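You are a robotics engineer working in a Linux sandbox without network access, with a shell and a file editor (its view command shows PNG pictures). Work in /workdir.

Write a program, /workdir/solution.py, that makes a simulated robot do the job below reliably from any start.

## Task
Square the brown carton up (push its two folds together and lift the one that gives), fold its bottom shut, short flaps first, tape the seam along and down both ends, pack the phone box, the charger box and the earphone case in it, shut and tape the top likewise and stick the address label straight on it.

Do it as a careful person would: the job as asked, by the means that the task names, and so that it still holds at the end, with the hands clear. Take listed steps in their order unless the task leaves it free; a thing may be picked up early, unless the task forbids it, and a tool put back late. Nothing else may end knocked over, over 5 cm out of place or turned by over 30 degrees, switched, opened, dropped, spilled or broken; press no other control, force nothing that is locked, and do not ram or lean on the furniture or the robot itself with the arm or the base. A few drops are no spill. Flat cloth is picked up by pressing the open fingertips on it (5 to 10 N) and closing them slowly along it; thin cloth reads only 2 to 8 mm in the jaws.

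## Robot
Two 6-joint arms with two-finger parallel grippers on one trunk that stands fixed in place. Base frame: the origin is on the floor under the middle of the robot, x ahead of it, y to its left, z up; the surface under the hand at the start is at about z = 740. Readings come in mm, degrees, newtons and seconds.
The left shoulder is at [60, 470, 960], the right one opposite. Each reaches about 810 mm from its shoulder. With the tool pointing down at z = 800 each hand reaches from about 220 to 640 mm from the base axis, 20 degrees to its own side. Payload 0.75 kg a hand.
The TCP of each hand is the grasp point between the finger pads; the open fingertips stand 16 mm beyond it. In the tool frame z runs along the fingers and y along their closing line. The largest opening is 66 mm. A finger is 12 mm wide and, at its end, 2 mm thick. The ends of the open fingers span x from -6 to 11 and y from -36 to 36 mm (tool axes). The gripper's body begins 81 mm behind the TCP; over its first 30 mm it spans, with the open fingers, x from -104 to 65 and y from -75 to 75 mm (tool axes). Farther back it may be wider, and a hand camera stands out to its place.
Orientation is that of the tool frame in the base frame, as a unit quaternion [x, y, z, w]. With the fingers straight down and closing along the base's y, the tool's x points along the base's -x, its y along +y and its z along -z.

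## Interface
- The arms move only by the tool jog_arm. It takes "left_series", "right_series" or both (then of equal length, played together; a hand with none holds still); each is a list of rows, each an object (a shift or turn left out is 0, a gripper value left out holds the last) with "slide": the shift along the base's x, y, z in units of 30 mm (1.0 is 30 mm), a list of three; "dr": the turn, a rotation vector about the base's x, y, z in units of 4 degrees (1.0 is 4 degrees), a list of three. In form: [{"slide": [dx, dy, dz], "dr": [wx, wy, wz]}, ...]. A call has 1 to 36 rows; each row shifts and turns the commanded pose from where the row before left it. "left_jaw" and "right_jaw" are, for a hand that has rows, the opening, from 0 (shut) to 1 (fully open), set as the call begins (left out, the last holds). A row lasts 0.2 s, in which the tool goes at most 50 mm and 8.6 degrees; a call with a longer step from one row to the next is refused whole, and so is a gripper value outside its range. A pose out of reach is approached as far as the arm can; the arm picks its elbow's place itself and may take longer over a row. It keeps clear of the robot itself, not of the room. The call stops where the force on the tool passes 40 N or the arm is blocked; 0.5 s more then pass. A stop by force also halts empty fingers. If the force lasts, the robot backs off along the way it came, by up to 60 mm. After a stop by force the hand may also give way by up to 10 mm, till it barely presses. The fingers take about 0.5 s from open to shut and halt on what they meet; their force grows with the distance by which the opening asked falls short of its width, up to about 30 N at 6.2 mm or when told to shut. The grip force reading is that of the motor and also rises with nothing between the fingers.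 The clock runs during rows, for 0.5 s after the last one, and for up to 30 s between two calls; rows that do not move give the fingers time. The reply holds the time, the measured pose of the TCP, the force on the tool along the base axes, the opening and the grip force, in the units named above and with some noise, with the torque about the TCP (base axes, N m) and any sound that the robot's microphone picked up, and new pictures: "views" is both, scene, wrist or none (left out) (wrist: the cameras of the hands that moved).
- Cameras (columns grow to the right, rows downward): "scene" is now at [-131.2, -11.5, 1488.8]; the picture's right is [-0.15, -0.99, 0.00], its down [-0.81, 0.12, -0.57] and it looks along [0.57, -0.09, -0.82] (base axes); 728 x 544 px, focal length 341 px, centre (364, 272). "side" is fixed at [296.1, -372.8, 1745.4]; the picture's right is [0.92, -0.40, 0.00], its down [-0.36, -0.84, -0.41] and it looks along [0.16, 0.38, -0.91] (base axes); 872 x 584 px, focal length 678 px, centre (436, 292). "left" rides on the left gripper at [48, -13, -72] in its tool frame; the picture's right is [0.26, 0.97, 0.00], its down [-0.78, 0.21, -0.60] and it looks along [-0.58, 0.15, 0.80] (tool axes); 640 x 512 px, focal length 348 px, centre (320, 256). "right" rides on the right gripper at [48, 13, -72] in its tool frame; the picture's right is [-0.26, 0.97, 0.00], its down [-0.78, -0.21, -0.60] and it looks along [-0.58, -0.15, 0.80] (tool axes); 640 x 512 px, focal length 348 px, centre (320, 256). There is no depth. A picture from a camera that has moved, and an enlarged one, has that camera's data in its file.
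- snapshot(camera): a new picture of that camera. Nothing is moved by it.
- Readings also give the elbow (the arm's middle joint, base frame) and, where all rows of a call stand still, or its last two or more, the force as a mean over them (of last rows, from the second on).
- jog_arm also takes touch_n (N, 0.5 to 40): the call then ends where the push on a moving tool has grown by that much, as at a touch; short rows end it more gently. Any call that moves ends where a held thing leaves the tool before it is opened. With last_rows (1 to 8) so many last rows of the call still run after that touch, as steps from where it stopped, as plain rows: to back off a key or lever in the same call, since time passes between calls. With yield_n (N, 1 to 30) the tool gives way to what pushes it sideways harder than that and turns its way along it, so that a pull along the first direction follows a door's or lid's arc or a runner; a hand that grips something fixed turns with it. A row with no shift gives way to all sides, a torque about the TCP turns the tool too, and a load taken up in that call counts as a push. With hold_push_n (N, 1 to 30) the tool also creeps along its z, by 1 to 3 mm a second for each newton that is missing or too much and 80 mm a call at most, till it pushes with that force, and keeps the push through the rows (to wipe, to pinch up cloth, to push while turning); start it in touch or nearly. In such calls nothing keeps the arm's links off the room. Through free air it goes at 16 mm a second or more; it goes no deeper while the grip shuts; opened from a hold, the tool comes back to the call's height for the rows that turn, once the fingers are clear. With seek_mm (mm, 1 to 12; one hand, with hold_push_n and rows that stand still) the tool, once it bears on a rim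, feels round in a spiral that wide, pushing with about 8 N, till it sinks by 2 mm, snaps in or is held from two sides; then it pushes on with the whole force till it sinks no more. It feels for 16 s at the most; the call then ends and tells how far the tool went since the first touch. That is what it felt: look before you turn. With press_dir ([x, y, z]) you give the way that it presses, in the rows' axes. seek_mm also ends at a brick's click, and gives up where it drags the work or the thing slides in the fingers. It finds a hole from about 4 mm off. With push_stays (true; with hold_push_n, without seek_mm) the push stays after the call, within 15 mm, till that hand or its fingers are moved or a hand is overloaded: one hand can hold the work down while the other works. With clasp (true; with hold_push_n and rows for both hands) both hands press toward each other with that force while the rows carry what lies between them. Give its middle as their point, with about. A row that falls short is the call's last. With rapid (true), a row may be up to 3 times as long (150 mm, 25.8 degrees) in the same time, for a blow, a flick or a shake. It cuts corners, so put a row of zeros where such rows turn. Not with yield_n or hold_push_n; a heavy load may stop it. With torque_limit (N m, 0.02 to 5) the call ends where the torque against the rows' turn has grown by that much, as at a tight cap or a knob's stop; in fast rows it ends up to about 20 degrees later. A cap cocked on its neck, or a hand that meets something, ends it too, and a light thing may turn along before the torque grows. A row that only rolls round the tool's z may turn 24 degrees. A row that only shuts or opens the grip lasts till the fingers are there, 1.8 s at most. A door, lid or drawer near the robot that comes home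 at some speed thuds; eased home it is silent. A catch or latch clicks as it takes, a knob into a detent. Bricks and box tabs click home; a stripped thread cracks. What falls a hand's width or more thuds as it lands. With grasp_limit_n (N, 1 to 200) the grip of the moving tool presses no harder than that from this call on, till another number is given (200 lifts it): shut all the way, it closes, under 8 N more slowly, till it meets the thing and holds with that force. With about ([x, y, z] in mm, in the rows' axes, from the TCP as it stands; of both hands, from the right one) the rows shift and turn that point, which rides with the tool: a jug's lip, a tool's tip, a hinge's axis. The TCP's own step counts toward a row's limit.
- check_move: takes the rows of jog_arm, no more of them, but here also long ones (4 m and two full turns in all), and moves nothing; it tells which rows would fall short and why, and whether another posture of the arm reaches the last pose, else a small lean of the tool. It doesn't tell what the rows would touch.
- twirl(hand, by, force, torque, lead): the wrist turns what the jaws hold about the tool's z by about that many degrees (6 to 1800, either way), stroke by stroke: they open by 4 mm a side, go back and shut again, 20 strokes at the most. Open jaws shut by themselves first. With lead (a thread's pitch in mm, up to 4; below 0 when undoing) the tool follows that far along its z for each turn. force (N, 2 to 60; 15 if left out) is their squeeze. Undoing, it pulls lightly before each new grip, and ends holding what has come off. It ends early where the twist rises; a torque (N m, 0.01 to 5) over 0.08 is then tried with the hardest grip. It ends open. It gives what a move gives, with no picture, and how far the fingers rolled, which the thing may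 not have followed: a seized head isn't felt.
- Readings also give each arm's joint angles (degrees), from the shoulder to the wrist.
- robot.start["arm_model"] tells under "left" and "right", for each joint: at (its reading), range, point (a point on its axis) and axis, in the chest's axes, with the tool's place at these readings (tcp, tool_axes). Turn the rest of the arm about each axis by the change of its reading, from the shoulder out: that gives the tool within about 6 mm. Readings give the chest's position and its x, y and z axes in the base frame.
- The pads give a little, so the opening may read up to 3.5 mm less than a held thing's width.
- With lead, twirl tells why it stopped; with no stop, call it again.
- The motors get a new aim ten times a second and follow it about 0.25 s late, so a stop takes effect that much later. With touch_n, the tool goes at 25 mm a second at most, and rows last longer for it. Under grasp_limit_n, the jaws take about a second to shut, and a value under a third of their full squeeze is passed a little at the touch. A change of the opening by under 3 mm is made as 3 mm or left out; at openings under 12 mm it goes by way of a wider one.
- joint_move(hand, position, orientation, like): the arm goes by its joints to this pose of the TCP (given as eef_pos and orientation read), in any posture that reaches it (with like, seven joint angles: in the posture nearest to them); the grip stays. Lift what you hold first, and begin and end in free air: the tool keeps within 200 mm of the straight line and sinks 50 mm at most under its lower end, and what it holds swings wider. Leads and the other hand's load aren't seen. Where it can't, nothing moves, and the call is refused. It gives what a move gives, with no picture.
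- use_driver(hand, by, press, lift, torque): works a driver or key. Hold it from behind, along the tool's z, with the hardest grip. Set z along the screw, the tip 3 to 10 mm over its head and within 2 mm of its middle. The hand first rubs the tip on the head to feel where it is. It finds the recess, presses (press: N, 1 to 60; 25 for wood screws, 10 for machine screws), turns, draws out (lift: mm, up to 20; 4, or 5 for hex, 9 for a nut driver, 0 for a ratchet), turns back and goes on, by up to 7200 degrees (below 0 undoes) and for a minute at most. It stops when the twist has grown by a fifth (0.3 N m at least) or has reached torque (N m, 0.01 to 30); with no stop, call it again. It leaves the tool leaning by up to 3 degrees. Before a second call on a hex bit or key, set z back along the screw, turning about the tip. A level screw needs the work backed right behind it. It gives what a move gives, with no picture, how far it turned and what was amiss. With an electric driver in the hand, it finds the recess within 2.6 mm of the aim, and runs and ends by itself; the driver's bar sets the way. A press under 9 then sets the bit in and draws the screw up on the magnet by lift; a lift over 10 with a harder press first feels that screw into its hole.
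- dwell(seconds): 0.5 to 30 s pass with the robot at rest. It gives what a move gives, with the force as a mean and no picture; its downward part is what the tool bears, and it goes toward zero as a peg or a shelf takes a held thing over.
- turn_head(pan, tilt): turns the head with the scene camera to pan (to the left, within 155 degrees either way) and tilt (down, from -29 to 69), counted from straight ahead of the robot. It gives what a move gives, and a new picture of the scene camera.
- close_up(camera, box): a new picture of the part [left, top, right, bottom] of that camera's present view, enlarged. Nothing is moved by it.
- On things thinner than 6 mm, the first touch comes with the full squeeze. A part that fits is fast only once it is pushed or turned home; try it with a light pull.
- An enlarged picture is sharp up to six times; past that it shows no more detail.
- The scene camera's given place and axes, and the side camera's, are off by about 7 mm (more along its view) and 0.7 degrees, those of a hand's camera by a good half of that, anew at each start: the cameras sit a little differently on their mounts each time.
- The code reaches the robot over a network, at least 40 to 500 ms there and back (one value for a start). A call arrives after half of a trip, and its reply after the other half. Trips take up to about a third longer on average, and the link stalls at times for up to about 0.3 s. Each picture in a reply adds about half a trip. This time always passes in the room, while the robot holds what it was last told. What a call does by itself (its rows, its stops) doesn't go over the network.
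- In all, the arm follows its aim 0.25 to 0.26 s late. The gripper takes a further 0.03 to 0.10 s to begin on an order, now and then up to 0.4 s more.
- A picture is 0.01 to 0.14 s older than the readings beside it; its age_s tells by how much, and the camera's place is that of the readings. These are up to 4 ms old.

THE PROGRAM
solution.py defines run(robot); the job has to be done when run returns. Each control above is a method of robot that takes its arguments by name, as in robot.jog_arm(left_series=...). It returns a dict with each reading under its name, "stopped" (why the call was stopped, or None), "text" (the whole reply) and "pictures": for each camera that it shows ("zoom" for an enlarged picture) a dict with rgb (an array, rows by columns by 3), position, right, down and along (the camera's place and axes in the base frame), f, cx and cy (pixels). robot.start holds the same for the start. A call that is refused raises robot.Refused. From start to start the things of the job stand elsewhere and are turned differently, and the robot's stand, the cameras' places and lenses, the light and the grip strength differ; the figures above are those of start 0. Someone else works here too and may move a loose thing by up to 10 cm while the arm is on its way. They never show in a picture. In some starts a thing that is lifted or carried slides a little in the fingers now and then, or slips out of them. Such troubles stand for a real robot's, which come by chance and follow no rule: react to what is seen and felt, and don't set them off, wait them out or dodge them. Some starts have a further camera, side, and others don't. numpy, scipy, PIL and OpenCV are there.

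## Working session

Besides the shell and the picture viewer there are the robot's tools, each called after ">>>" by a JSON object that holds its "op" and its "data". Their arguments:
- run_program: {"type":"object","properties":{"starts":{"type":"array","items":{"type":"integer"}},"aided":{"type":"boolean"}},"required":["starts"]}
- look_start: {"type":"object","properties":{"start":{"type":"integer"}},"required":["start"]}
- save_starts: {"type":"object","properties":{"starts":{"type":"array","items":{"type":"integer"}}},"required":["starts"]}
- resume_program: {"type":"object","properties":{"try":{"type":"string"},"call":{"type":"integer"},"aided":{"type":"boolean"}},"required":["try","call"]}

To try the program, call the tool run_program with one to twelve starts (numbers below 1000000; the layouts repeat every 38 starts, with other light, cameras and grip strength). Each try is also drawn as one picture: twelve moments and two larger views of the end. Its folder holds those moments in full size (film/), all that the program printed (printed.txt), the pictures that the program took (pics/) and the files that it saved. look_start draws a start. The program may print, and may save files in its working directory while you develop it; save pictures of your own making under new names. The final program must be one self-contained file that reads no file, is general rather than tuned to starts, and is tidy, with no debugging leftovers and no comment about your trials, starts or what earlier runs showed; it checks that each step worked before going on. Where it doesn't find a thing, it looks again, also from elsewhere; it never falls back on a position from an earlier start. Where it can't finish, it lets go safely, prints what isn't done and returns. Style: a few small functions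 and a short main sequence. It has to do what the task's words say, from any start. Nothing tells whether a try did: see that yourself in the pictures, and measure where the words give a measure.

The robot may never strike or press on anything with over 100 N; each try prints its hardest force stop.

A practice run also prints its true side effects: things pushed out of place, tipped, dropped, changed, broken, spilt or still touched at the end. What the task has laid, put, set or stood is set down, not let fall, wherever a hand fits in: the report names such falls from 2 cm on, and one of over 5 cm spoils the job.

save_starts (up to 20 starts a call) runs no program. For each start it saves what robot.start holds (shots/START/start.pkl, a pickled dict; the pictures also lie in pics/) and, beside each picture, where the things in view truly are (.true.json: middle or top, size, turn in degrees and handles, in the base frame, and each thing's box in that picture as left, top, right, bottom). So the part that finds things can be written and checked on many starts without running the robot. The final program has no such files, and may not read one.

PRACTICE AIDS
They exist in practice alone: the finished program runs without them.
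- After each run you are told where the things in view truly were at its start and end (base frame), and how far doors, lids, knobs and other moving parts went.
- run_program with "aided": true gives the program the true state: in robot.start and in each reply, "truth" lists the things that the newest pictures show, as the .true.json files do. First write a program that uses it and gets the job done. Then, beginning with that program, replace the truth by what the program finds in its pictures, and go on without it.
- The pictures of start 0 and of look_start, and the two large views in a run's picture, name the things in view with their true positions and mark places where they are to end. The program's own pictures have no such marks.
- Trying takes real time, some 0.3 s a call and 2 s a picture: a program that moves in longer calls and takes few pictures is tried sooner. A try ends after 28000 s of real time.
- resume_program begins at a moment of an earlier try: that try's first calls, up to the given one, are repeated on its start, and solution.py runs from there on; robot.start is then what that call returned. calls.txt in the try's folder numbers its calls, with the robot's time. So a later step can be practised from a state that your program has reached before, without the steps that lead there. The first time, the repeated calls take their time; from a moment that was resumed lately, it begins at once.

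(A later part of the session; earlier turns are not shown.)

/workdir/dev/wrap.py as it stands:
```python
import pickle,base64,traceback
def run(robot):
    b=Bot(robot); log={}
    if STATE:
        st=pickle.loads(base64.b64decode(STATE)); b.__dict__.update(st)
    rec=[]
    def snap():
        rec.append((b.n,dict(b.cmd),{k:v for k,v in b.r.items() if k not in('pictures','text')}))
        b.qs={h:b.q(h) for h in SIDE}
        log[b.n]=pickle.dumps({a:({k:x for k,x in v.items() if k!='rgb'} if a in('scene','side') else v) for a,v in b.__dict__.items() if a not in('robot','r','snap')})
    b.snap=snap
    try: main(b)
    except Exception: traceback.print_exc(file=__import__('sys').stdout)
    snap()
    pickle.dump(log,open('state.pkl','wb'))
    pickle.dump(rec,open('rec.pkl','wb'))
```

```bash
cd /workdir; cat src/core.py
```

```text
"""Squares a flat carton up, tapes its bottom, packs it, tapes its top and labels it."""
import math
from collections import namedtuple

import cv2
import numpy as np
from scipy.optimize import least_squares
from scipy.spatial.transform import Rotation

X, Y, Z = np.eye(3)
ZERO = np.zeros(3)
TABLE = 740.0


class Trouble(Exception):
    """A step did not work out."""


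# ---------------------------------------------------------------- geometry

# A place, an orientation, and the force that the hand is to exert there.
Pose = namedtuple('Pose', 'p R force', defaults=(ZERO,))


def vec(*values):
    return np.array(values, float)


def norm(v):
    return float(np.linalg.norm(v))


def unit(v):
    return np.asarray(v, float) / norm(v)


def sin(degrees):
    return math.sin(math.radians(degrees))


def cos(degrees):
    return math.cos(math.radians(degrees))


def wrap(degrees, period=360):
    return (degrees + period / 2) % period - period / 2


def level(yaw):
    """The horizontal direction with this yaw."""
    return vec(cos(yaw), sin(yaw), 0)


def yaw_of(v):
    return math.degrees(math.atan2(v[1], v[0]))


def at_height(p, z):
    return vec(p[0], p[1], z)


def turn(axis, degrees):
    return Rotation.from_rotvec(unit(axis) * math.radians(degrees)).as_matrix()


def turn_between(a, b):
    """Rotation vector in degrees that takes orientation a to b."""
    return np.degrees(Rotation.from_matrix(b @ a.T).as_rotvec())


def frame(z, x=None, y=None):
    """The orientation with this z axis whose x or y axis is nearest to the one given."""
    z = unit(z)
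    x = unit(np.cross(np.cross(z, x) if y is None else y, z))
    return np.c_[x, np.cross(z, x), z]


def blend(a, b, s):
    R = Rotation.from_rotvec(np.radians(turn_between(a.R, b.R)) * s).as_matrix() @ a.R
    return Pose(a.p + s * (b.p - a.p), R, a.force + s * (b.force - a.force))


def shifted(pose, shift, force=ZERO):
    return Pose(pose.p + shift, pose.R, force)


# ---------------------------------------------------------------- arms

SHOULDER = vec(60, -470, 960)       # of the right arm; the left one is its mirror image
UPPER_ARM, FOREARM, HAND, ELBOW_SET = 305.9, 300.0, 200.0, 11.31
JOINT_LOW = vec(-173, -102, 28, -173, -103, -173)
JOINT_HIGH = vec(173, 68, 176, 173, 124, 173)
STIFFNESS = vec(1.5, 2.6, 2.9, 0.9, 1.8, 0.17) * 1000       # N mm per degree
FRICTION = vec(0.1, 0.62, 0.45, 0.2, 0.26, 0.2)             # degrees by which a moving joint trails
SAG = 5.5                                                   # N of its own weight that the arm does not make up for
FINGERTIPS = Pose(vec(0, 0, 16), np.eye(3))


class Arm:
    """Kinematics of one arm, and the aims that make its soft joints follow a path and press as asked.

    Poses are those of the working frame: the fingertips, or the part of a held thing that does the work.
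    """

    def __init__(self, name):
        self.name = name
        self.side = 1 if name == 'left' else -1
        self.mirror = np.diag([1.0, -self.side, 1.0])
        self.work = FINGERTIPS
        self.load = 0.0
        self.force = ZERO
        self.way = np.zeros(6)
        self.leads = np.array([-FRICTION, FRICTION])
        self.joints = self.goal = self.aim = self.width = None

    def tcp(self, q):
        upper, fore = 90 - q[1] - ELBOW_SET, 90 - q[1] - q[2]
        wrist = (level(q[0]) * (UPPER_ARM * cos(upper) + FOREARM * cos(fore))
                 + Z * (UPPER_ARM * sin(upper) + FOREARM * sin(fore)))
        T = (Rotation.from_euler('ZY', [q[0], -fore], degrees=True)
             * Rotation.from_euler('XYX', q[3:], degrees=True)).as_matrix()
        R = np.c_[-T[:, 2], T[:, 1], T[:, 0]]
        return Pose(self.mirror @ (SHOULDER + wrist + HAND * R[:, 2]), self.mirror @ R @ self.mirror)

    def pose_at(self, q):
        p, R, _ = self.tcp(q)
        return Pose(p + R @ self.work.p, R @ self.work.R)

    @property
    def pose(self):
        """Where the working frame is."""
        return self.pose_at(self.joints)

    @property
    def target(self):
        """Where the working frame was last sent."""
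        return self.pose_at(self.goal)._replace(force=self.force)

    def postures(self, pose):
        """The joint angles, within their ranges, that put the working frame at this pose."""
        R = pose.R @ self.work.R.T
        wrist = self.mirror @ (pose.p - R @ self.work.p - HAND * R[:, 2]) - SHOULDER
        span, out = norm(wrist), norm(wrist[:2])
        if not 60 < span < UPPER_ARM + FOREARM:
            return []
        upper = math.atan2(wrist[2], out) + math.acos((UPPER_ARM ** 2 + span ** 2 - FOREARM ** 2) / (2 * UPPER_ARM * span))
        fore = math.degrees(math.atan2(wrist[2] - UPPER_ARM * math.sin(upper), out - UPPER_ARM * math.cos(upper)))
        q1, q2 = yaw_of(wrist), 90 - math.degrees(upper) - ELBOW_SET
        R = self.mirror @ R @ self.mirror
        T = Rotation.from_euler('ZY', [q1, -fore], degrees=True).as_matrix().T @ np.c_[R[:, 2], R[:, 1], -R[:, 0]]
        q4, q6 = yaw_of((-T[2, 0], T[1, 0])), yaw_of((T[0, 2], T[0, 1]))
        q5 = math.degrees(math.acos(np.clip(T[0, 0], -1, 1)))
        both = [vec(q1, q2, 90 - fore - q2, *w) for w in ((q4, q5, q6), (wrap(q4 + 180), -q5, wrap(q6 + 180)))]
        return [q for q in both if np.all(q > JOINT_LOW) and np.all(q < JOINT_HIGH)]

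    def nearest(self, pose, q, within=360):
        found = [c for c in self.postures(pose) if np.abs(c - q).max() < within]
        if not found:
            raise Trouble(f'the {self.name} hand cannot reach {np.round(pose.p)}')
        return min(found, key=lambda c: np.abs(c - q).sum())

    def reaches(self, pose):
        """Whether the arm gets there with its elbow still well bent."""
        return any(q[2] > 48 for q in self.postures(pose))

    def homeward(self, point):
        """The horizontal direction from a point to the shoulder."""
        return unit(at_height(self.mirror @ SHOULDER - point, 0))

    def levers(self, q, point):
        """Shift in mm, per radian of each joint, of a point fixed in the tool frame."""
        places = [self.tcp(q + 0.01 * step) for step in np.vstack([np.zeros(6), np.eye(6)])]
        places = np.array([p + R @ point for p, R, _ in places])
        return (places[1:] - places[0]) / math.radians(0.01)

    def lead_to(self, q, force):
        """The aim for the next row: ahead of q by what friction, weight and the wanted force take up."""
        step = q - self.goal
        self.way = np.clip(self.way + step / 0.08, -1, 1)
        self.goal, self.force = q, force
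        torque = self.levers(q, vec(0, 0, -0.7 * HAND))[:, 2] * SAG
        if self.load or force.any():
            torque += self.levers(q, self.work.p) @ force + self.levers(q, self.work.p / 2)[:, 2] * self.load
        return self.tcp(q + (self.leads * [1 - self.way, 1 + self.way]).sum(0) / 2 + torque / STIFFNESS)

    def learn(self):
        """Takes from what the joints are off by, in free air, how far ahead their aims have to be."""
        error = self.goal - self.joints
        self.leads = self.leads + error * np.array([self.way < -0.5, self.way > 0.5])
        self.leads = np.clip(self.leads, -3 * FRICTION - 0.5, 3 * FRICTION + 0.5)
        self.way = np.where(np.abs(error) > 0.1, np.sign(error), self.way)

    def lag(self):
        """How far the working frame is short of where it was sent."""
        return self.target.p - self.pose.p


def row_count(a, b, mm, degrees):
    return max(1, math.ceil(max(norm(b.p - a.p) / mm, norm(turn_between(a.R, b.R)) / degrees,
                                norm(b.force - a.force) / 3) - 1e-6))


class Rig:
    """The robot, with moves along poses for one arm or both."""

    def __init__(self, robot):
        self.robot = robot
        self.left, self.right = self.arms = Arm('left'), Arm('right')
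        self.heard = []
        self.read(robot.start)
        for arm in self.arms:
            self.restart(arm)
            arm.aim = Pose(arm.aim.p + 8 * Z, frame(-Z, y=Y))

    def read(self, reply):
        for arm in self.arms:
            if arm.name + '_width' in reply:
                arm.joints = np.delete(vec(*reply[arm.name + '_joint angles']), 2)
                arm.width = reply[arm.name + '_width']
        for line in reply['text'].split('\n'):
            if line.startswith('heard:'):
                self.heard += line[6:].replace(',', ' ').split()
        return reply

    def call(self, control, **arguments):
        try:
            return self.read(getattr(self.robot, control)(**arguments))
        except self.robot.Refused as refusal:
            raise Trouble(f'{control} was refused: {refusal}')

    @staticmethod
    def restart(arm):
        """After a stop the controller goes on from where the arm is."""
        arm.goal, arm.aim, arm.force = arm.joints, arm.tcp(arm.joints), ZERO
        arm.way = np.zeros(6)

    def move(self, paths, speed=25, jaws=None, rest=0, **options):
        """Takes the arms along their paths, {arm: pose or poses}, in step; speed is in mm a row."""
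        paths = {arm: [path] if isinstance(path, Pose) else list(path) for arm, path in paths.items()}
        here = {arm: arm.target for arm in paths}
        tracks = {arm: [(arm.goal, arm.force)] for arm in paths}
        for i in range(max(map(len, paths.values()))):
            there = {arm: path[min(i, len(path) - 1)] for arm, path in paths.items()}
            rows = max(row_count(here[arm], there[arm], speed, min(6, 2 + speed / 5)) for arm in paths)
            for arm, track in tracks.items():
                for row in range(1, rows + 1):
                    pose = blend(here[arm], there[arm], row / rows)
                    track.append((arm.nearest(pose, track[-1][0], within=50), pose.force))
            here = there
        self.play({arm: track[1:] + track[-1:] * rest for arm, track in tracks.items()}, jaws, **options)

    def swing(self, poses, jaws=None):
        """Takes the arms to their poses, {arm: pose}, with every joint turning evenly; for free air."""
        ends = {arm: arm.nearest(pose, arm.goal * vec(1, 1, 1, 0, 0, 0) + vec(0, 0, 0, 0, 60, 0))
                for arm, pose in poses.items()}
        rows = max(1 + int(np.abs((end - arm.goal) / vec(4, 4, 4, 7, 7, 8)).max()) for arm, end in ends.items())
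        self.play({arm: [(arm.goal + (end - arm.goal) * row / rows, ZERO) for row in range(1, rows + 1)]
                   for arm, end in ends.items()}, jaws)

    def play(self, tracks, jaws=None, **options):
        """Sends rows that lead the arms through their tracks of (joint angles, force)."""
        series = {arm: [] for arm in tracks}
        for steps in zip(*tracks.values()):
            aims = {arm: arm.lead_to(*step) for arm, step in zip(tracks, steps)}
            parts = max(row_count(arm.aim, aim, 48, 8.3) for arm, aim in aims.items())
            for arm, aim in aims.items():
                series[arm] += parts * [{'slide': list((aim.p - arm.aim.p) / 30 / parts),
                                         'dr': list(turn_between(arm.aim.R, aim.R) / 4 / parts)}]
                arm.aim = aim
        options.update({arm.name + '_jaw': float(np.clip(mm / 66, 0, 1)) for arm, mm in (jaws or {}).items()})
        for first in range(0, max(map(len, series.values())), 36):
            reply = self.call('jog_arm', **{arm.name + '_series': rows[first:first + 36]
                                            for arm, rows in series.items()}, **options)
            if reply['stopped'] or 'out of reach' in reply['text']:
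                for arm in self.arms if reply['stopped'] else tracks:
                    self.restart(arm)
                raise Trouble(reply['stopped'] or 'an arm was in its own way or the other one\'s')

    def settle(self, *arms, within=1.5):
        """Corrects what the arms, in free air, are off by."""
        for _ in range(3):
            off = [arm for arm in arms if norm(arm.lag()) > within]
            if not off:
                break
            for arm in off:
                arm.learn()
            self.play({arm: [(arm.goal, arm.force)] for arm in off})

    def reach(self, paths, **options):
        self.move(paths, **options)
        self.settle(*paths)

    def feel(self, ways, most=30):
        """Edges the arms on the way they came, {arm: direction}, until each is held up; tells whether all were."""
        trails = {arm: [arm.pose.p @ way] for arm, way in ways.items()}
        for _ in range(int(most / 3)):
            self.move({arm: shifted(arm.target, 3 * ways[arm], arm.force) for arm in trails})
            for arm, trail in list(trails.items()):
                trail.append(arm.pose.p @ ways[arm])
                if len(trail) > 2 and trail[-1] - trail[-3] < 2.2:
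                    del trails[arm]
            if not trails:
                return True
        return False

    def grip(self, arm, opening, **options):
        """Sets the opening in mm and gives the fingers time."""
        self.play({arm: [(arm.goal, arm.force)] * 4}, {arm: opening}, **options)

    def retire(self):
        """Takes both hands up and aside, out of the head's view of the table."""
        self.swing({arm: Pose(vec(280, 520 * arm.side, 1060), frame(-Z, x=-X)) for arm in self.arms})

    def wait(self, seconds):
        self.call('dwell', seconds=seconds)


def leaning(toward, lean, x=None, y=None):
    """Fingers down, with the hand tipped toward this horizontal direction."""
    return frame(-Z * cos(lean) - toward * sin(lean), x=x, y=y)
```

```bash
cd /workdir; cat src/square.py src/goods.py src/flaps.py
```

```text
# ---------------------------------------------------------------- squaring up

LONG, SHORT, WALL, FLAP, CARD = 220.0, 150.0, 96.0, 76.0, 3.3      # inner sizes of the carton, and its thickness
SEAM = level(137)                                                  # how the seam runs while the carton is worked on


def work_spot(scene):
    return vec(max(372, scene.edge + 85), -135, TABLE)


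def flat_goal(scene):
    """Where the flat carton is squared up: on the table, and with room for a hand between it and the tape gun."""
    return vec(max(375, scene.edge + 70), max(-190, (scene.gun.p + scene.gun.R @ GUN_HANDLE)[1] + 340), TABLE)


def ramp(x, *points):
    """Piecewise linear in x, through points given as x, y, x, y, ..."""
    return float(np.interp(x, points[::2], points[1::2]))


def in_step(moments):
    """A list of {arm: pose} as {arm: list of poses}."""
    return {arm: [moment[arm] for moment in moments] for arm in moments[0]}


def drag_points(rig, stops):
    """For each hand, its poses on a point of the flat carton that it reaches at all stops; None if there is none."""
    options = {arm: [] for arm in rig.arms}
    for arm in rig.arms:
        for length in np.linspace(-160, 160, 9):
            for width in np.linspace(-100, 100, 5):
                points = [centre + along * length + np.cross(along, Z) * width + 12 * Z for centre, along in stops]
                home = arm.homeward(points[0])
                poses = [Pose(p, leaning(home, 35 if arm is rig.left else 22, x=home)) for p in points]
                if all(pose.p[0] > 290 and arm.reaches(pose) for pose in poses):
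                    options[arm].append(poses)

    def merit(pair):
        left, right = (np.array([pose.p for pose in poses]) for poses in pair)
        off_middle = norm(at_height((left[0] + right[0]) / 2 - stops[0][0], 0))
        return min(norm(left[0] - right[0]), 300) - off_middle if np.all((left - right)[:, 1] > 170) else -math.inf

    best = max(((a, b) for a in options[rig.left] for b in options[rig.right]), key=merit, default=None)
    return dict(zip(rig.arms, best)) if best and merit(best) > 0 else None


def drag_flat(rig, centre, along, goal):
    """Slides the flat carton, under both hands' fingertips, toward lying across the table at goal."""
    swing = wrap(90 - yaw_of(along))
    for part in (1, 0.7, 0.5, 0.3, 0.15):
        paths = drag_points(rig, [(centre + (goal - centre) * s, turn(Z, swing * s) @ along) for s in np.linspace(0, part, 6)])
        if paths:
            break
    else:
        raise Trouble('the flat carton is out of reach')
    rig.swing({arm: shifted(path[0], 110 * Z) for arm, path in paths.items()}, jaws={rig.left: 0, rig.right: 0})
    rig.move({arm: shifted(path[0], 12 * Z) for arm, path in paths.items()})
    rig.move({arm: shifted(path[0], ZERO, -4 * Z) for arm, path in paths.items()}, speed=8)
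    rig.move({arm: [shifted(b, ZERO, 1.6 * (b.p - a.p) / max(norm(b.p - a.p), 4) - 4 * Z) for a, b in zip(path, path[1:])]
              for arm, path in paths.items()}, speed=12)
    rig.move({arm: [path[-1], shifted(path[-1], 110 * Z)] for arm, path in paths.items()})


def at_folds(rig, corner, along, angle=0.0, tilt=0.0, force=0.0, out=0.0, up=0.0):
    """Both hands at the folds of the tube that is open by angle and stands on its lower corner, tilted."""
    left = corner + LONG * (along * cos(tilt) + Z * sin(tilt))
    right = corner + SHORT * (Z * sin(angle - tilt) - along * cos(angle - tilt))
    push = force * unit(left - right)
    lean_left, lean_right = ramp(left[2] - TABLE, 5, 29, 45, 48), ramp(angle, 7, 28, 40, 40)
    return {rig.left: Pose(left + along * out + Z * up, leaning(along, lean_left, x=np.cross(Z, along)), -push * min(1, tilt / 4)),
            rig.right: Pose(right - along * (out + 5) + Z * (up + 3), leaning(-along, lean_right, x=-along), push)}


def squeeze_open(rig, centre, along, hover=0.5):
    """Pushes the folds together, lifting the right one, until the tube is bent well past square."""
    left, right = rig.arms
    corner = centre - along * (LONG - SHORT) / 2
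    rig.move(at_folds(rig, corner, along, out=13, up=75), jaws={left: 0, right: 30})
    rig.reach(at_folds(rig, corner, along, out=13, up=40))
    rig.move(at_folds(rig, corner, along, out=13, up=9), speed=15)
    rig.feel({left: -Z, right: -Z}); rig.show('down')
    start = Pose(right.pose.p + hover * Z, right.target.R)
    rig.move({right: [start, shifted(start, along * ((left.pose.p - start.p) @ along - LONG - SHORT + 8))]}, speed=6)
    rig.move({right: Pose(right.pose.p, start.R, 10 * along)}, speed=4); rig.show('in')
    errors = {arm: arm.pose.p - pose.p for arm, pose in at_folds(rig, corner, along).items()}
    closed = norm(left.pose.p - right.pose.p)

    def hands(*state, **offsets):
        return {arm: shifted(pose, errors[arm], pose.force) for arm, pose in at_folds(rig, corner, along, *state, **offsets).items()}

    for angle, force in ((3, 13), (7, 14), (7, 26), (15, 15)):
        rig.move({right: hands(angle, 0, force)[right]}, speed=5); rig.show(angle); rig.carton()
    rig.move(in_step([hands(a, ramp(a, 15, 0, 125, 35), ramp(a, 30, 11, 60, 5)) for a in (22, 30, 50, 70, 90, 110, 128)]), speed=8)
    rig.show('open'); rig.carton(); rig.wait(30)
    rig.move(in_step([hands(120, 22, 2), hands(108, 11), hands(92, 4), hands(85, 2, out=5)]), speed=8)
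    rig.move(hands(90, out=40, up=40), speed=12)


def stand_on_top_flaps(rig, base, along, spot):
    """Takes the lying tube, whose lower wall has its middle at base, by its upper bottom flap and stands it bottom up."""
    hand, away = rig.right, np.cross(along, Z)
    pinch = base - away * (WALL / 2 + FLAP - 34) + Z * (SHORT + 1.5 * CARD)
    height = WALL + 2 * FLAP - 34

    def pitched(degrees):
        return frame(away * cos(degrees) - Z * sin(degrees), x=-along)

    R = pitched(28)
    before = Pose(pinch - 75 * R[:, 2], R)
    rig.move({rig.left: shifted(rig.left.target, vec(0, 60, 150)), hand: shifted(hand.target, vec(0, -20, 170))})
    rig.swing({hand: shifted(before, 60 * Z)}, jaws={hand: 66})
    rig.reach({hand: before})
    rig.move({hand: Pose(pinch - 8 * Z, R)}, speed=15)
    rig.move({hand: Pose(pinch + 8 * Z, R)}, jaws={hand: 0}, speed=4, rest=2)
    hanging = at_height(pinch + away * 130, TABLE + height + 30)
    rig.move({hand: [Pose(pinch + (hanging - pinch) * s + Z * 50 * sin(180 * s), pitched(28 + 62 * s))
                     for s in np.linspace(0.1, 1, 10)]}, speed=15)
    start, swing = hanging - away * SHORT / 2, wrap(yaw_of(-SEAM) - yaw_of(along))
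    path = [Pose(start + (at_height(spot, start[2]) - start) * s + turn(Z, swing * s) @ away * (SHORT + CARD) / 2,
                 turn(Z, swing * s) @ pitched(90)) for s in np.linspace(0.1, 1, 10)]
    rig.reach({hand: path})
    rig.move({hand: shifted(path[-1], -32 * Z, -Z)}, speed=6)
    rig.grip(hand, 40)
    rig.move({hand: shifted(path[-1], 60 * Z)}, speed=15)

# ---------------------------------------------------------------- goods

# Something that lies flat: its middle, the way of its length, and its length, width and height.
Thing = namedtuple('Thing', 'centre along size')
PACKING_LEAN, PACKING_HOLD = 18, {'phone box': -28, 'charger box': 14, 'earphone case': 0}


def outline(thing, margin=0.0):
    (x, y), (c, s) = thing.centre[:2], thing.along[:2]
    length, width = thing.size[0] / 2 + margin, thing.size[1] / 2 + margin
    return np.float32([(x + c * length * i - s * width * j, y + s * length * i + c * width * j)
                       for i, j in ((1, 1), (-1, 1), (-1, -1), (1, -1))])


def overlap(thing, others, margin=0.0):
    """The area that a thing, grown by margin, shares with others."""
    own = outline(thing, margin)
    return sum(cv2.intersectConvexConvex(own, outline(other))[0] for other in others)


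def usable(arm, pose, width, scene):
    """Whether a hand, with its fingers that far apart, gets down to this pose past the label feeder."""
    toward = unit(at_height(pose.R[:, 0], 0))
    hand = [Thing(pose.p + toward * (3 - 20 * pose.R[:, 2] @ toward), toward, (36, width + 45)), Thing(pose.p + toward * 60, toward, (90, 50))]
    return sum(overlap(part, scene.feeder) for part in hand) < 50 and all(arm.reaches(shifted(pose, Z * up)) for up in (0, 80))


def grip_on(good, way, lean, offset=0.0):
    """Fingertips either side of a good, the hand tipped toward one of its ends (way is 1 or -1)."""
    toward = good.along * way
    return Pose(at_height(good.centre + toward * offset, TABLE + 6 + lean / 8), leaning(toward, lean, x=toward))


def ways_to_grip(arm, good, scene, lean, offset=0.0):
    ways = sorted((1, -1), key=lambda way: -way * good.along @ arm.homeward(good.centre))
    return [way for way in ways if usable(arm, grip_on(good, way, lean, offset), good.size[1] + 16, scene)]


def packing_grip(rig, name, good, scene):
    """The right hand's grip for lowering this good into the carton; None if it can't be had where the good lies."""
    for way in ways_to_grip(rig.right, good, scene, PACKING_LEAN, PACKING_HOLD[name]):
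        return grip_on(good, way, PACKING_LEAN, PACKING_HOLD[name])
    return None


def take(rig, arm, good, pose):
    """Picks a good up; tells whether it is in the hand."""
    width = good.size[1]
    rig.swing({arm: shifted(pose, 130 * Z)}, jaws={arm: width + 16})
    rig.reach({arm: shifted(pose, Z * (good.size[2] + 15))})
    rig.move({arm: pose}, speed=10); rig.show('at good', arm)
    rig.grip(arm, 0, grasp_limit_n=18)
    rig.move({arm: shifted(pose, 80 * Z)}, speed=15); rig.show('lifted', arm)
    return abs(arm.width - width) < 7


def carry(rig, arm, good, source, target):
    if take(rig, arm, good, source):
        rig.swing({arm: shifted(target, 80 * Z)})
        rig.reach({arm: shifted(target, 30 * Z)})
        rig.move({arm: shifted(target, -2 * Z)}, speed=8); rig.show('put', arm)
        rig.grip(arm, good.size[1] + 14, grasp_limit_n=200)
        rig.move({arm: shifted(target, 100 * Z)})


def slide(rig, arm, good, source, target):
    rig.swing({arm: shifted(source, 90 * Z)}, jaws={arm: 0})
    rig.reach({arm: shifted(source, 35 * Z)})
    rig.move({arm: shifted(source, 8 * Z)})
    if rig.feel({arm: -Z}, most=21):
        shift = target.p - source.p
        rig.move({arm: [Pose(arm.pose.p, source.R, -3 * Z), Pose(arm.pose.p + shift, source.R, 1.5 * unit(shift) - 3 * Z)]}, speed=8)
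    rig.move({arm: shifted(arm.target, 90 * Z)})


def free_places(good, scene, in_use):
    """Where on the table a good could lie, the nearest places first."""
    others = [other for other in scene.goods.values() if other is not good] + scene.feeder
    spots = [vec(x, y, TABLE) for x in np.arange(scene.edge + 35, 585, 10) for y in np.arange(-260, scene.mat, 10)]
    for spot in sorted(spots, key=lambda spot: norm(spot - good.centre)):
        for along in (good.along, X, Y, level(45), level(135)):
            place = Thing(spot, along, good.size)
            corners = outline(place)
            if (corners[:, 0].min() > scene.edge + 8 and corners[:, 1].max() < scene.mat + 12
                    and not overlap(place, in_use, 6) and not overlap(place, others, 14)):
                yield place


def plan_shift(rig, name, scene, in_use, suits):
    """How to get a good to a free place that suits: (carry or slide, arm, good, from, to); None if there is no way."""
    good = scene.goods[name]
    grips = [(arm, way, lean) for lean in (10, 20, 30) for arm in rig.arms for way in ways_to_grip(arm, good, scene, lean)]
    others = [other for other in scene.goods.values() if other is not good] + scene.feeder + [scene.carton]
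    for place in free_places(good, scene, in_use):
        if grips and suits(place):
            for arm, way, lean in grips:
                for there in ways_to_grip(arm, place, scene, lean):
                    return carry, arm, good, grip_on(good, way, lean), grip_on(place, there, lean)
        elif not grips and place.along is good.along and can_grip(rig, place, scene):
            if any(overlap(good._replace(centre=centre), others) > 30 for centre in np.linspace(good.centre, place.centre, 8)[2:]):
                continue
            for arm in rig.arms:
                home = arm.homeward(good.centre)
                poses = [Pose(thing.centre + Z * good.size[2], leaning(home, 45, x=home)) for thing in (good, place)]
                if all(usable(arm, pose, 0, scene) for pose in poses):
                    return (slide, arm, good, *poses)
    return None


def can_grip(rig, good, scene):
    return any(ways_to_grip(arm, good._replace(centre=good.centre + shift), scene, 20)
               for arm in rig.arms for shift in [-12 * arm.homeward(good.centre)])


def zones_in_use(scene):
    """Where the carton and the hands will be before the goods are packed."""
    flat, goal = scene.carton, flat_goal(scene)
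    sweep = [Thing(flat.centre + (goal - flat.centre) * s, turn(Z, wrap(90 - yaw_of(flat.along)) * s) @ flat.along, flat.size)
             for s in np.linspace(0.2, 1, 5)]
    return sweep + [Thing(goal, Y, (400, 260)), Thing(goal + 215 * Y, Y, (90, 50)),
                    Thing(work_spot(scene) + 15 * SEAM, SEAM, (290, 190))]


def plan_clearing(rig, scene):
    """The next shift that clears the room for the carton; None if it is clear or can't be made any clearer."""
    in_use = zones_in_use(scene)
    in_the_way = [name for name, good in scene.goods.items() if overlap(good, in_use) > 20]
    for name in in_the_way:
        plan = plan_shift(rig, name, scene, in_use + [scene.carton], lambda place: True)
        if plan:
            return plan
    for name, good in scene.goods.items() if in_the_way else ():
        plan = name not in in_the_way and plan_shift(rig, name, scene, in_use + [scene.carton], lambda place: place.centre[0] + place.centre[1] > good.centre[0] + good.centre[1] + 30)
        if plan:
            return plan
    return None
# ---------------------------------------------------------------- flaps

# A standing carton: the middle of its upper rim, at the height of the long flaps' hinges, and the way of its seam.
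Box = namedtuple('Box', 'top along')


def on_flap(hinge, outward, angle, radius, R, force=0.0, gap=0.0):
    """Fingertips on the outside of a flap that is folded in by angle."""
    normal = Z * sin(angle) + outward * cos(angle)
    clear = CARD / 2 + 6 * abs(R[:, 0] @ normal) + gap
    return Pose(hinge + (Z * cos(angle) - outward * sin(angle)) * radius + normal * clear, R, -normal * force)


def fold_short_flaps(rig, box):
    """Folds both short flaps in at once, and creases them past level so that they stay down."""
    def hands(angle, radius=None, bearing=0.0, gap=0.0):
        radius = radius or ramp(angle, 90, 42, 135, 32)
        poses = {}
        for arm in rig.arms:
            outward = box.along * arm.side
            R = leaning(outward, 10 if radius > FLAP else ramp(angle, 90, 24, 135, 12), x=box.along)
            hinge = box.top + outward * (LONG + CARD) / 2 - 4 * Z
            poses[arm] = on_flap(hinge, outward, angle, radius, R, bearing * 2.6 * angle / radius, gap)
        return poses

    rig.swing(hands(0, 100, gap=25), jaws={rig.left: 50, rig.right: 50})
    rig.reach(hands(0, gap=25)); flaps(rig,'ready',END)
    rig.move(hands(0), speed=8)
    for a in (20,40,65,90,115,135):
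        rig.move(in_step([hands(a-10, bearing=1),hands(a, bearing=1)]), speed=8); flaps(rig,a,END)
    rig.zoom(box.top,200)
    rig.wait(30); flaps(rig,'dwelt',END)
    rig.move(in_step([hands(a) for a in (110, 85, 60, 30)]), speed=15)
    rig.move(hands(0, 100, gap=25)); flaps(rig,'free',END)
```

```bash
cd /workdir; cat x/util.py x/wrap.py x/a1.py mk.py dry.py tmp/park.py z.sh hd.sh x/load.py
```

```text
def tv(x): return np.array(x,float)
def true_flat(b):
    """centre of the flat carton and the direction from its right fold to its left one"""
    w=b.T['back wall']; a=level(yaw_of(w['axis'])-90)
    return at_height(tv(w['centre'])+a*75,TABLE),a
def true_box(b):
    """standing box: centre on the table, t, w"""
    if 'DRY' in globals() and b.T['left wall']['now']<60: return b.dev.get("spot",vec(372,-135,TABLE)),SEAM,np.cross(Z,SEAM)
    c=b.T['brown carton']; f=tv(c['centre']); t=level(c['yaw']); th=b.T['left wall']['now']
    w=np.cross(Z,t); s=np.sign((tv(b.T['inside']['top'])-f)@w)
    m=f+s*w*76.6*sin(th)+t*75*cos(th)
    if t@vec(-1,1,0)<0: t=-t
    return at_height(m,TABLE),t,np.cross(Z,t)
def flaps(b,tag='',end='bottom'):
    T=b.T; c,t,w=true_box(b)
    print(b.n,tag,'LRFB',[round(T.get(f'{h} {end} flap',{}).get('now',-999)) for h in('left','right','front','back')],'th',T['left wall']['now'],c[:2].round(),round(yaw_of(t)),T['brown carton']['tilt'],*[f"{a.name[0]} lag{(np.c_[t,w,Z].T@a.lag()).round()} F{norm(b.F(a)):.0f}" for a in b.arms])

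GUN_HANDLE=vec(-235.3,33.6,0)
Scene=namedtuple('Scene','edge mat carton gun feeder goods')
def true_scene(T):
    class B: pass
    B.T=T; lead=T.get('yellow test lead',{'centre':[325,386]})['centre']
    goods={}
    for k in('charger box','phone box','earphone case'):
        t=T[k]; L,W,H=t['size']; goods[k]=Thing(at_height(t['centre'],TABLE),level(t['yaw']+90*(W>L)),(max(L,W),min(L,W),H))
    l=T['address label']; a=level(l['yaw']+90)
    g=T.get('blue tape gun',{'centre':[470,-500,769],'yaw':0}); G=turn(Z,g['yaw'])
    return Scene(lead[0]-85,lead[1]-116,Thing(*true_flat(B),(370,248)),Pose(tv(g['centre'])+G@vec(141.5,-50.5,0),G),[Thing(at_height(l['centre'],TABLE)+a*26,a,(120,122)),Thing(at_height(l['centre'],TABLE),a,(114,80))],goods)
def survey(b):
    b.retire(); b.call('turn_head',pan=-15,tilt=55); return true_scene(b.T)
def prelude(b):
    for i in range(1 if 'DRY' in globals() else 7):
        sc=survey(b)
        plan=plan_clearing(b,sc)
        if not plan: break
        plan[0](b,*plan[1:])
    b.dev['spot']=work_spot(sc); b.dev['scene']=sc
    return sc
def lay_flat(b):
    goal=flat_goal(b.dev['scene'])
    for i in range(6):
        c,a=true_flat(b); print('flat',c,round(yaw_of(a)),'goal',goal[1])
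        if norm(c-goal)<12 and abs(wrap(yaw_of(a)-90))<5: break
        drag_flat(b,c,a,goal)
        if 'DRY' in globals(): return goal,Y
    return c,a
def true_base(b):
    if 'DRY' in globals(): return vec(375,-200,TABLE),Y
    c=b.T['brown carton']; return at_height(tv(c['centre']),TABLE),-level(c['yaw'])
def spot(b): return b.dev['spot']
import pickle,base64,traceback,sys
np.set_printoptions(precision=1,suppress=True,linewidth=220)
class DevRig(Rig):
    def __init__(s,robot):
        s.T={}; s.n=0; s.log={}; s.depth=0; s.rec=[]; s.dev={}; s.side=robot.start['pictures'].get('side'); s.scene=robot.start['pictures'].get('scene')
        Rig.__init__(s,robot)
    def read(s,r):
        if 'left_width' in r: s.r={k:v for k,v in r.items() if k not in('pictures','truth')}
        for t in r.get('truth') or []: s.T[t['name'].replace('brown carton ','')]=t
        for l in r['text'].split('\n'):
            if l.startswith('heard') and s.dev.get('hear',1) or 'out of reach' in l: print('TEXT',s.n,l[:200])
        if r.get('stopped'): print('STOP',s.n,r['stopped'][:110])
        if 'scene' in r.get('pictures',{}): s.scene=r['pictures']['scene']
        return Rig.read(s,r)
    def snap(s):
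        s.log[s.n]=pickle.dumps({a:({k:x for k,x in v.items() if k!='rgb'} if a in('scene','side') and v else v) for a,v in s.__dict__.items() if a not in('robot','log','rec')})
    def call(s,c,**k):
        s.n+=1; r=Rig.call(s,c,**k)
        s.rec.append((s.n,[(a.goal,a.joints,a.aim,a.force,a.way,a.leads) for a in s.arms]))
        if c!='jog_arm': s.snap()
        return r
    def play(s,*a,**k):
        Rig.play(s,*a,**k); s.snap()
    def F(s,a): return vec(*s.r[a.name+'_wrist_force'])
    def show(s,tag='',*arms):
        print(f'[{s.n}] {tag}',*[f'{a.name[0].upper()}{a.pose.p.round()} lag{a.lag().round()} F{s.F(a).round()} w{a.width:.0f}' for a in arms or s.arms])
    def zoom(s,P,h,cam='scene'):
        p=s.side if cam=='side' else s.scene
        if p is None: return
        d=np.array(P,float)-p['position']; w=d@p['along']; u=p['cx']+p['f']*(d@p['right'])/w; v=p['cy']+p['f']*(d@p['down'])/w
        h=h*p['f']/w; H,W=2*p['cy'],2*p['cx']
        if 'DRY' not in globals(): return s.call('close_up',camera=cam,box=[int(max(0,u-h)),int(max(0,v-h*.7)),int(min(W,u+h)),int(min(H,v+h*.7))])['pictures']['zoom']
    def carton(s,tag=''):
        T=s.T; c=T.get('brown carton',{})
        print(f'[{s.n}]',tag,'ctn',c.get('centre'),c.get('yaw'),c.get('tilt'),'th',T['left wall']['now'],' '.join(f"{''.join(w[0] if w!='back' else 'k' for w in k.split()[:2])}={t['now']:.0f}" for k,t in sorted(T.items()) if 'flap' in k and abs(t.get('now',0))>=2.5))
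class Unp(pickle.Unpickler):
    def find_class(s,m,n): return globals()[n] if m.split('.')[0] not in('numpy','builtins','collections','copyreg') else super().find_class(m,n)
def run(robot):
    import io,types
    sys.modules.setdefault(Arm.__module__,types.ModuleType(Arm.__module__))
    for k,v in list(globals().items()):
        if isinstance(v,type) and v.__module__==Arm.__module__: setattr(sys.modules[Arm.__module__],k,v)
    b=DevRig(robot)
    if STATE:
        st=Unp(io.BytesIO(base64.b64decode(STATE))).load()
        if 'cmd' in st:
            b.T=st['T']; b.n=st['n']; b.side=st['side']; b.scene=st['scene']; b.dev['old']=st
            for a in b.arms:
                p,R=st['cmd'][a.name]; a.aim=Pose(p+8*Z,R@turn(Y,0))
        else: b.__dict__.update(st)
        for a in b.arms: a.__dict__.setdefault('leads',np.array([-FRICTION,FRICTION]))
    try: main(b)
    except Exception: traceback.print_exc(file=sys.stdout,limit=-4); b.show('end')
    pickle.dump(b.log,open('state.pkl','wb')); pickle.dump(b.rec,open('rec.pkl','wb'))
def main(b):
    prelude(b)
    c,a=lay_flat(b)
    squeeze_open(b,c,a); b.carton('squared')
    stand_on_top_flaps(b,*true_base(b),spot(b)); flaps(b,'S1')
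#!/usr/bin/env python3
# mk.py [run:call] experiment.py : all of src/ + x/util.py + experiment + harness
import sys,pickle,base64,glob,py_compile,os
os.chdir('/workdir'); a=sys.argv[1:]; st=''
if ':' in a[0]:
    r,c=a.pop(0).split(':'); r,_,s=r.partition('_'); d=glob.glob(f'runs/{int(r):03d}_start{s or "*"}')[0]
    log=pickle.load(open(d+'/state.pkl','rb')); c=int(c) if c else max(log)
    st=base64.b64encode(log[c]).decode(); print(d,c)
src=[f'src/{n}.py' for n in open('src/ORDER').read().split()]
open('solution.py','w').write(''.join(open(f).read()+'\n' for f in src+['x/util.py']+a)+f'STATE={st!r}\n'+open('x/wrap.py').read())
py_compile.compile('solution.py',doraise=True)
os.system('python3 dry.py')
#!/usr/bin/env python3
"""kinematic dry run of solution.py (ideal arms): only exceptions are printed"""
import sys,io,contextlib,pickle,os
os.chdir('/workdir'); sys.path.insert(0,'.'); from tab import truth
T=list(truth(25).values()); d=pickle.load(open('shots/25/start.pkl','rb'))
G={'__name__':'sol','DRY':True}; exec(compile(open('solution.py').read(),'solution.py','exec'),G); np=G['np']; os.chdir('tmp')
class Fake:
    class Refused(Exception): pass
    start=dict(d,truth=T)
    def __getattr__(s,n): return lambda **k: dict(stopped=None,text='',pictures=dict(d['pictures'],zoom=d['pictures']['scene']))
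play=G['Rig'].play; worst={}
def fake(s,tracks,*a,**k):
    for arm,t in tracks.items():
        Q=np.array([q for q,f in t]); w=worst.setdefault(arm.name,[Q.min(0),Q.max(0)]); w[0]=np.minimum(w[0],Q.min(0)); w[1]=np.maximum(w[1],Q.max(0))
    play(s,tracks,*a,**k)
    for arm in s.arms: arm.joints=arm.goal
G['Rig'].play=fake
if G['STATE']:
    import base64
    st=G['Unp'](io.BytesIO(base64.b64decode(G['STATE']))).load()
    if 'cmd' in st:
        Fake.start=dict(Fake.start)
        for h in('left','right'): Fake.start[h+'_joint angles']=np.insert(st['qs'][h] if 'qs' in st else G['Arm'](h).postures(G['Pose'](st['cmd'][h][0]+16*st['cmd'][h][1][:,2],st['cmd'][h][1]))[0],2,0)
buf=io.StringIO()
with contextlib.redirect_stdout(buf): G['run'](Fake())
t=buf.getvalue()
if 'Traceback' in t: print(t[t.index('Traceback'):][-900:])
print('dry',*[f'{k}: {v[0].round()} .. {v[1].round()}' for k,v in worst.items()])
exec(open('/workdir/x/load.py').read())
sys.path.insert(0,'/workdir'); from tab import truth
import time
class R: left,right=arms=Arm('left'),Arm('right')
S=.33; W,H=int(960*S),int(560*S); tiles=[]
def apply(sc,p):
    k=[k for k,g in sc.goods.items() if g is p[2]][0]; g=p[2]
    sc.goods[k]=Thing(at_height(p[4].p,TABLE),unit(at_height(p[4].R[:,0],0)) if p[0] is carry else g.along,g.size); return k[0]+('' if p[0] is carry else '~')+p[1].name[0].upper()
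for s in range(38):
    T={k.replace('brown carton ',''):v for k,v in truth(s).items()}
    if 'back wall' not in T:
        c=T['brown carton']; T['back wall']={'axis':level(c['yaw']-90),'centre':tv(c['centre'])+150*level(c['yaw'])}
    sc=true_scene(T); use=zones_in_use(sc); im=np.full((H,W,3),255,np.uint8)
    px=lambda P:np.int32(np.c_[(340-P[:,1])*S,(760-P[:,0])*S])
    for u in use: cv2.fillPoly(im,[px(outline(u))],(200,225,240))
    for f in sc.feeder: cv2.polylines(im,[px(outline(f))],True,0)
    cols={'charger box':(0,130,255),'phone box':(130,130,130),'earphone case':(0,170,0)}
    for k,g in sc.goods.items(): cv2.polylines(im,[px(outline(g))],True,cols[k])
    log=[]; t0=time.time()
    for i in range(7):
        p=plan_clearing(R,sc)
        if not p: break
        log.append(apply(sc,p))
    bad=[(k,round(overlap(g,use))) for k,g in sc.goods.items() if overlap(g,use)>20]
    for k,g in sc.goods.items(): cv2.fillPoly(im,[px(outline(g))],cols[k])
    box=Thing(work_spot(sc),SEAM,(227,157)); sc=sc._replace(carton=box); zone=[box._replace(size=(260,260))]; log.append('|')
    for i in range(12):
        ready=[k for k in sc.goods if k!='earphone case' or 'phone box' not in sc.goods]
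        k=next((k for k in ready if packing_grip(R,k,sc.goods[k],sc)),None)
        if k: del sc.goods[k]; log.append(k[0].upper()); continue
        p=next(filter(None,(plan_shift(R,k,sc,zone,lambda pl:packing_grip(R,k,pl._replace(centre=pl.centre-10*R.right.homeward(pl.centre)),sc)) for k in ready)),None)
        if not p: break
        log.append(apply(sc,p))
        for k,g in sc.goods.items():
            if g.centre[:2].tolist()==p[4].p[:2].tolist(): cv2.polylines(im,[px(outline(g))],True,(255,0,0))
    print(s,*log,*bad,*sc.goods,round(time.time()-t0),end=' ;  ')
    cv2.polylines(im,[px(np.array([[sc.edge,-600],[sc.edge,sc.mat],[750,sc.mat]]))],False,0); cv2.polylines(im,[px(outline(box))],True,0)
    cv2.putText(im,f'{s}',(W-30,15),0,.45,(0,0,0),1); im[0]=im[:,0]=100; tiles.append(im)
tiles+=[tiles[0]*0]*2
cv2.imwrite('/workdir/tmp/a.png',np.vstack([np.hstack(tiles[i:i+5]) for i in range(0,40,5)]))
#!/bin/bash
# z.sh cols scale [regex] [lastN]: montage of the last run's pictures
cd /workdir; d=${RUN:-$(ls -d runs/* | tail -1)}; rm -f tmp/a.png
f=$(ls $d/pics/*.png 2>/dev/null | grep -E "${3:-zoom}" | grep -v /000_ | tail -n ${4:-100})
[ -z "$f" ] && f=$(ls $d/film/*.png | tail -n 3)
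python3 mont.py tmp/a.png $1 $2 $f
#!/bin/bash
# the part of printed.txt that the tool reply cuts off
f=$(ls -d /workdir/runs/* | tail -1)/printed.txt; n=$(wc -c < $f); [ $n -gt 2900 ] && head -c $((n-2850)) $f; echo
import sys,pickle,io,glob,types,numpy as np
G={'__name__':'sol'}
exec(''.join(open(f'/workdir/src/{n}.py').read()+'\n' for n in open('/workdir/src/ORDER').read().split())+open('/workdir/x/util.py').read()+'STATE=""\n'+open('/workdir/x/wrap.py').read(),G)
globals().update({k:v for k,v in G.items() if k!='__name__'})
def rec(run,s="*"): return Unp(open(glob.glob(f"/workdir/runs/{run:03d}_start{s}")[0]+"/rec.pkl","rb")).load()
```

View /workdir/tmp/a.png

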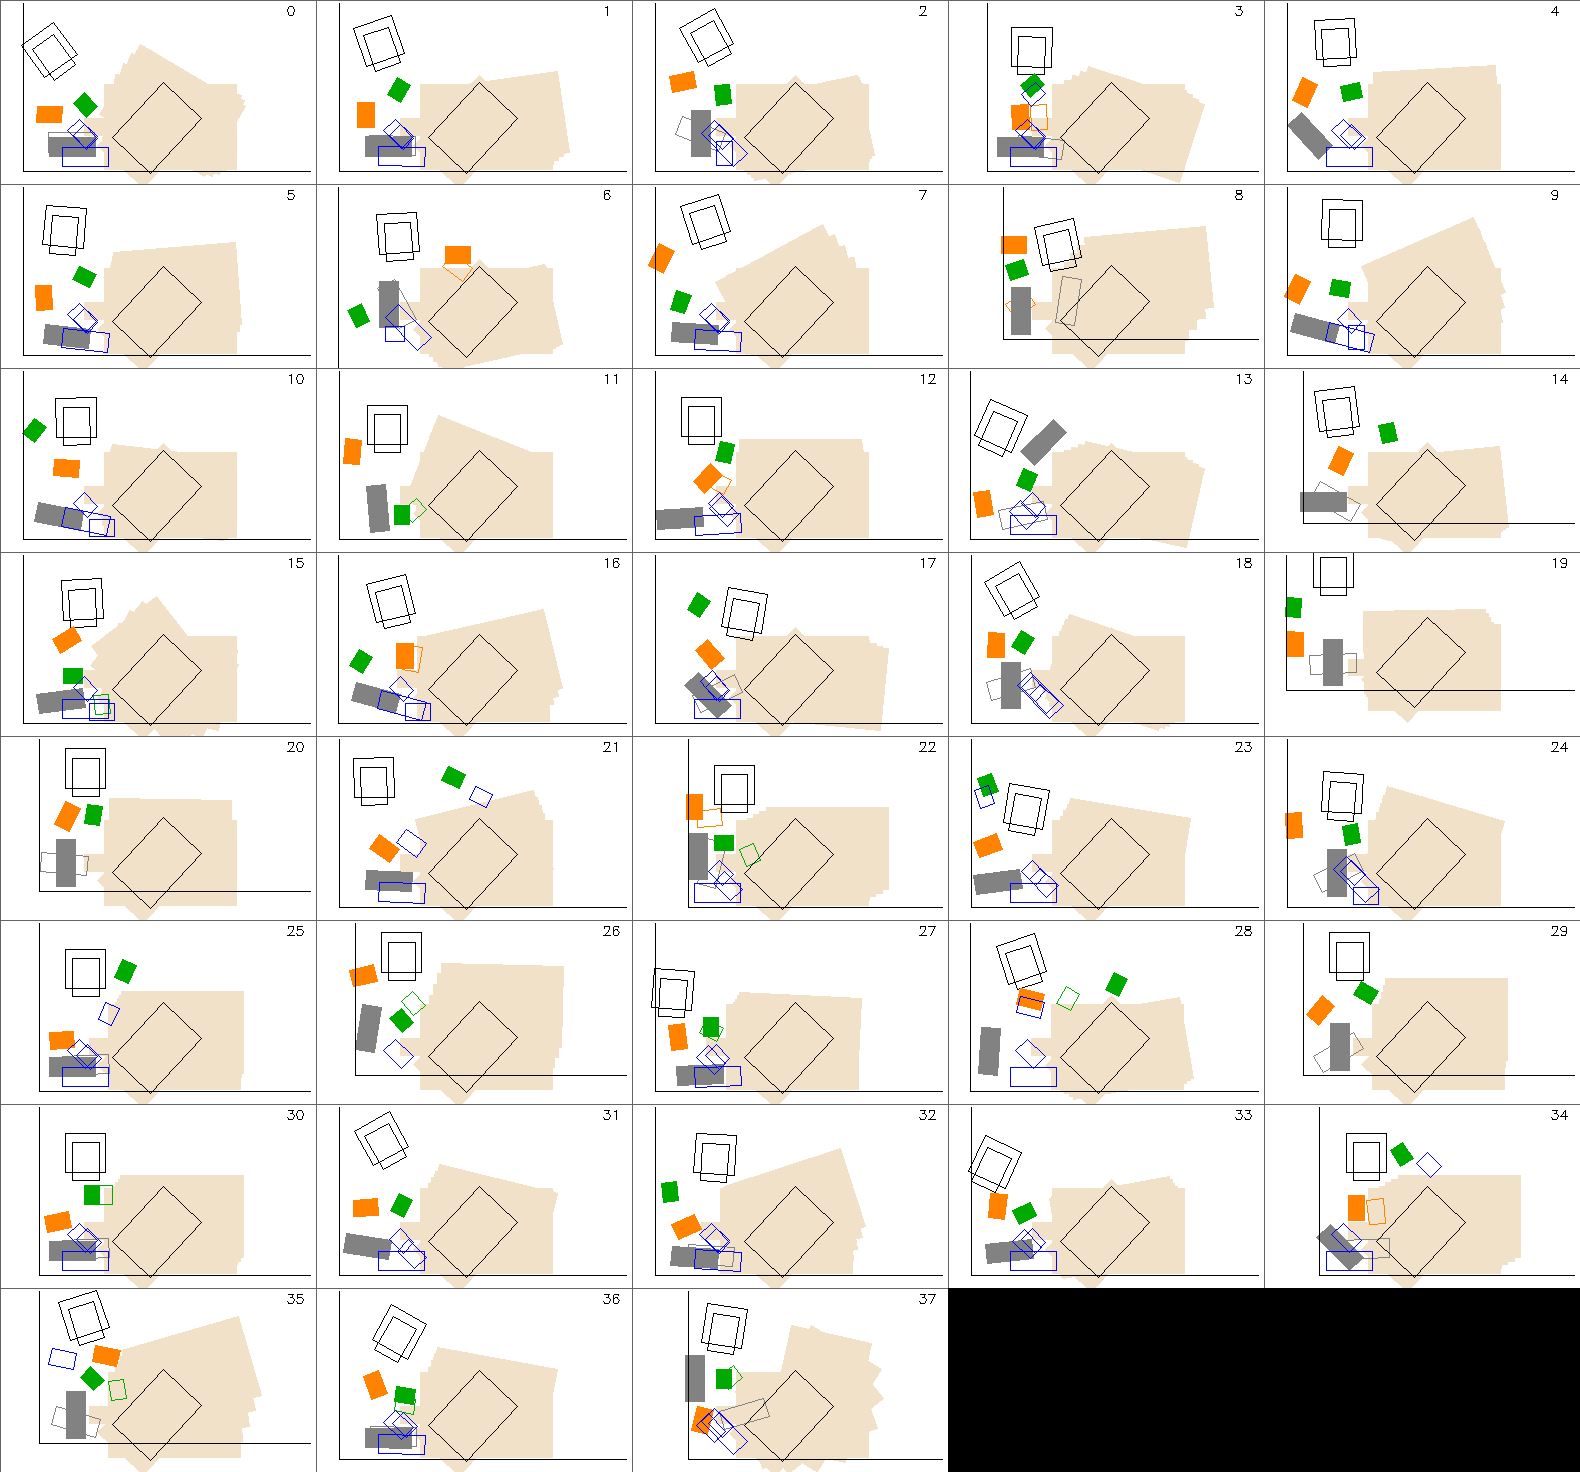

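```bash
cd /workdir
./mk.py x/a1.py
```

```text
dry left: [-13. -25.  80. -17.   8. -41.] .. [ 63.  48. 112.  85.  94.  48.] right: [ -13.  -25.   78.  -80.    7. -140.] .. [ 97.  30. 138.  57.  94.  90.]
```

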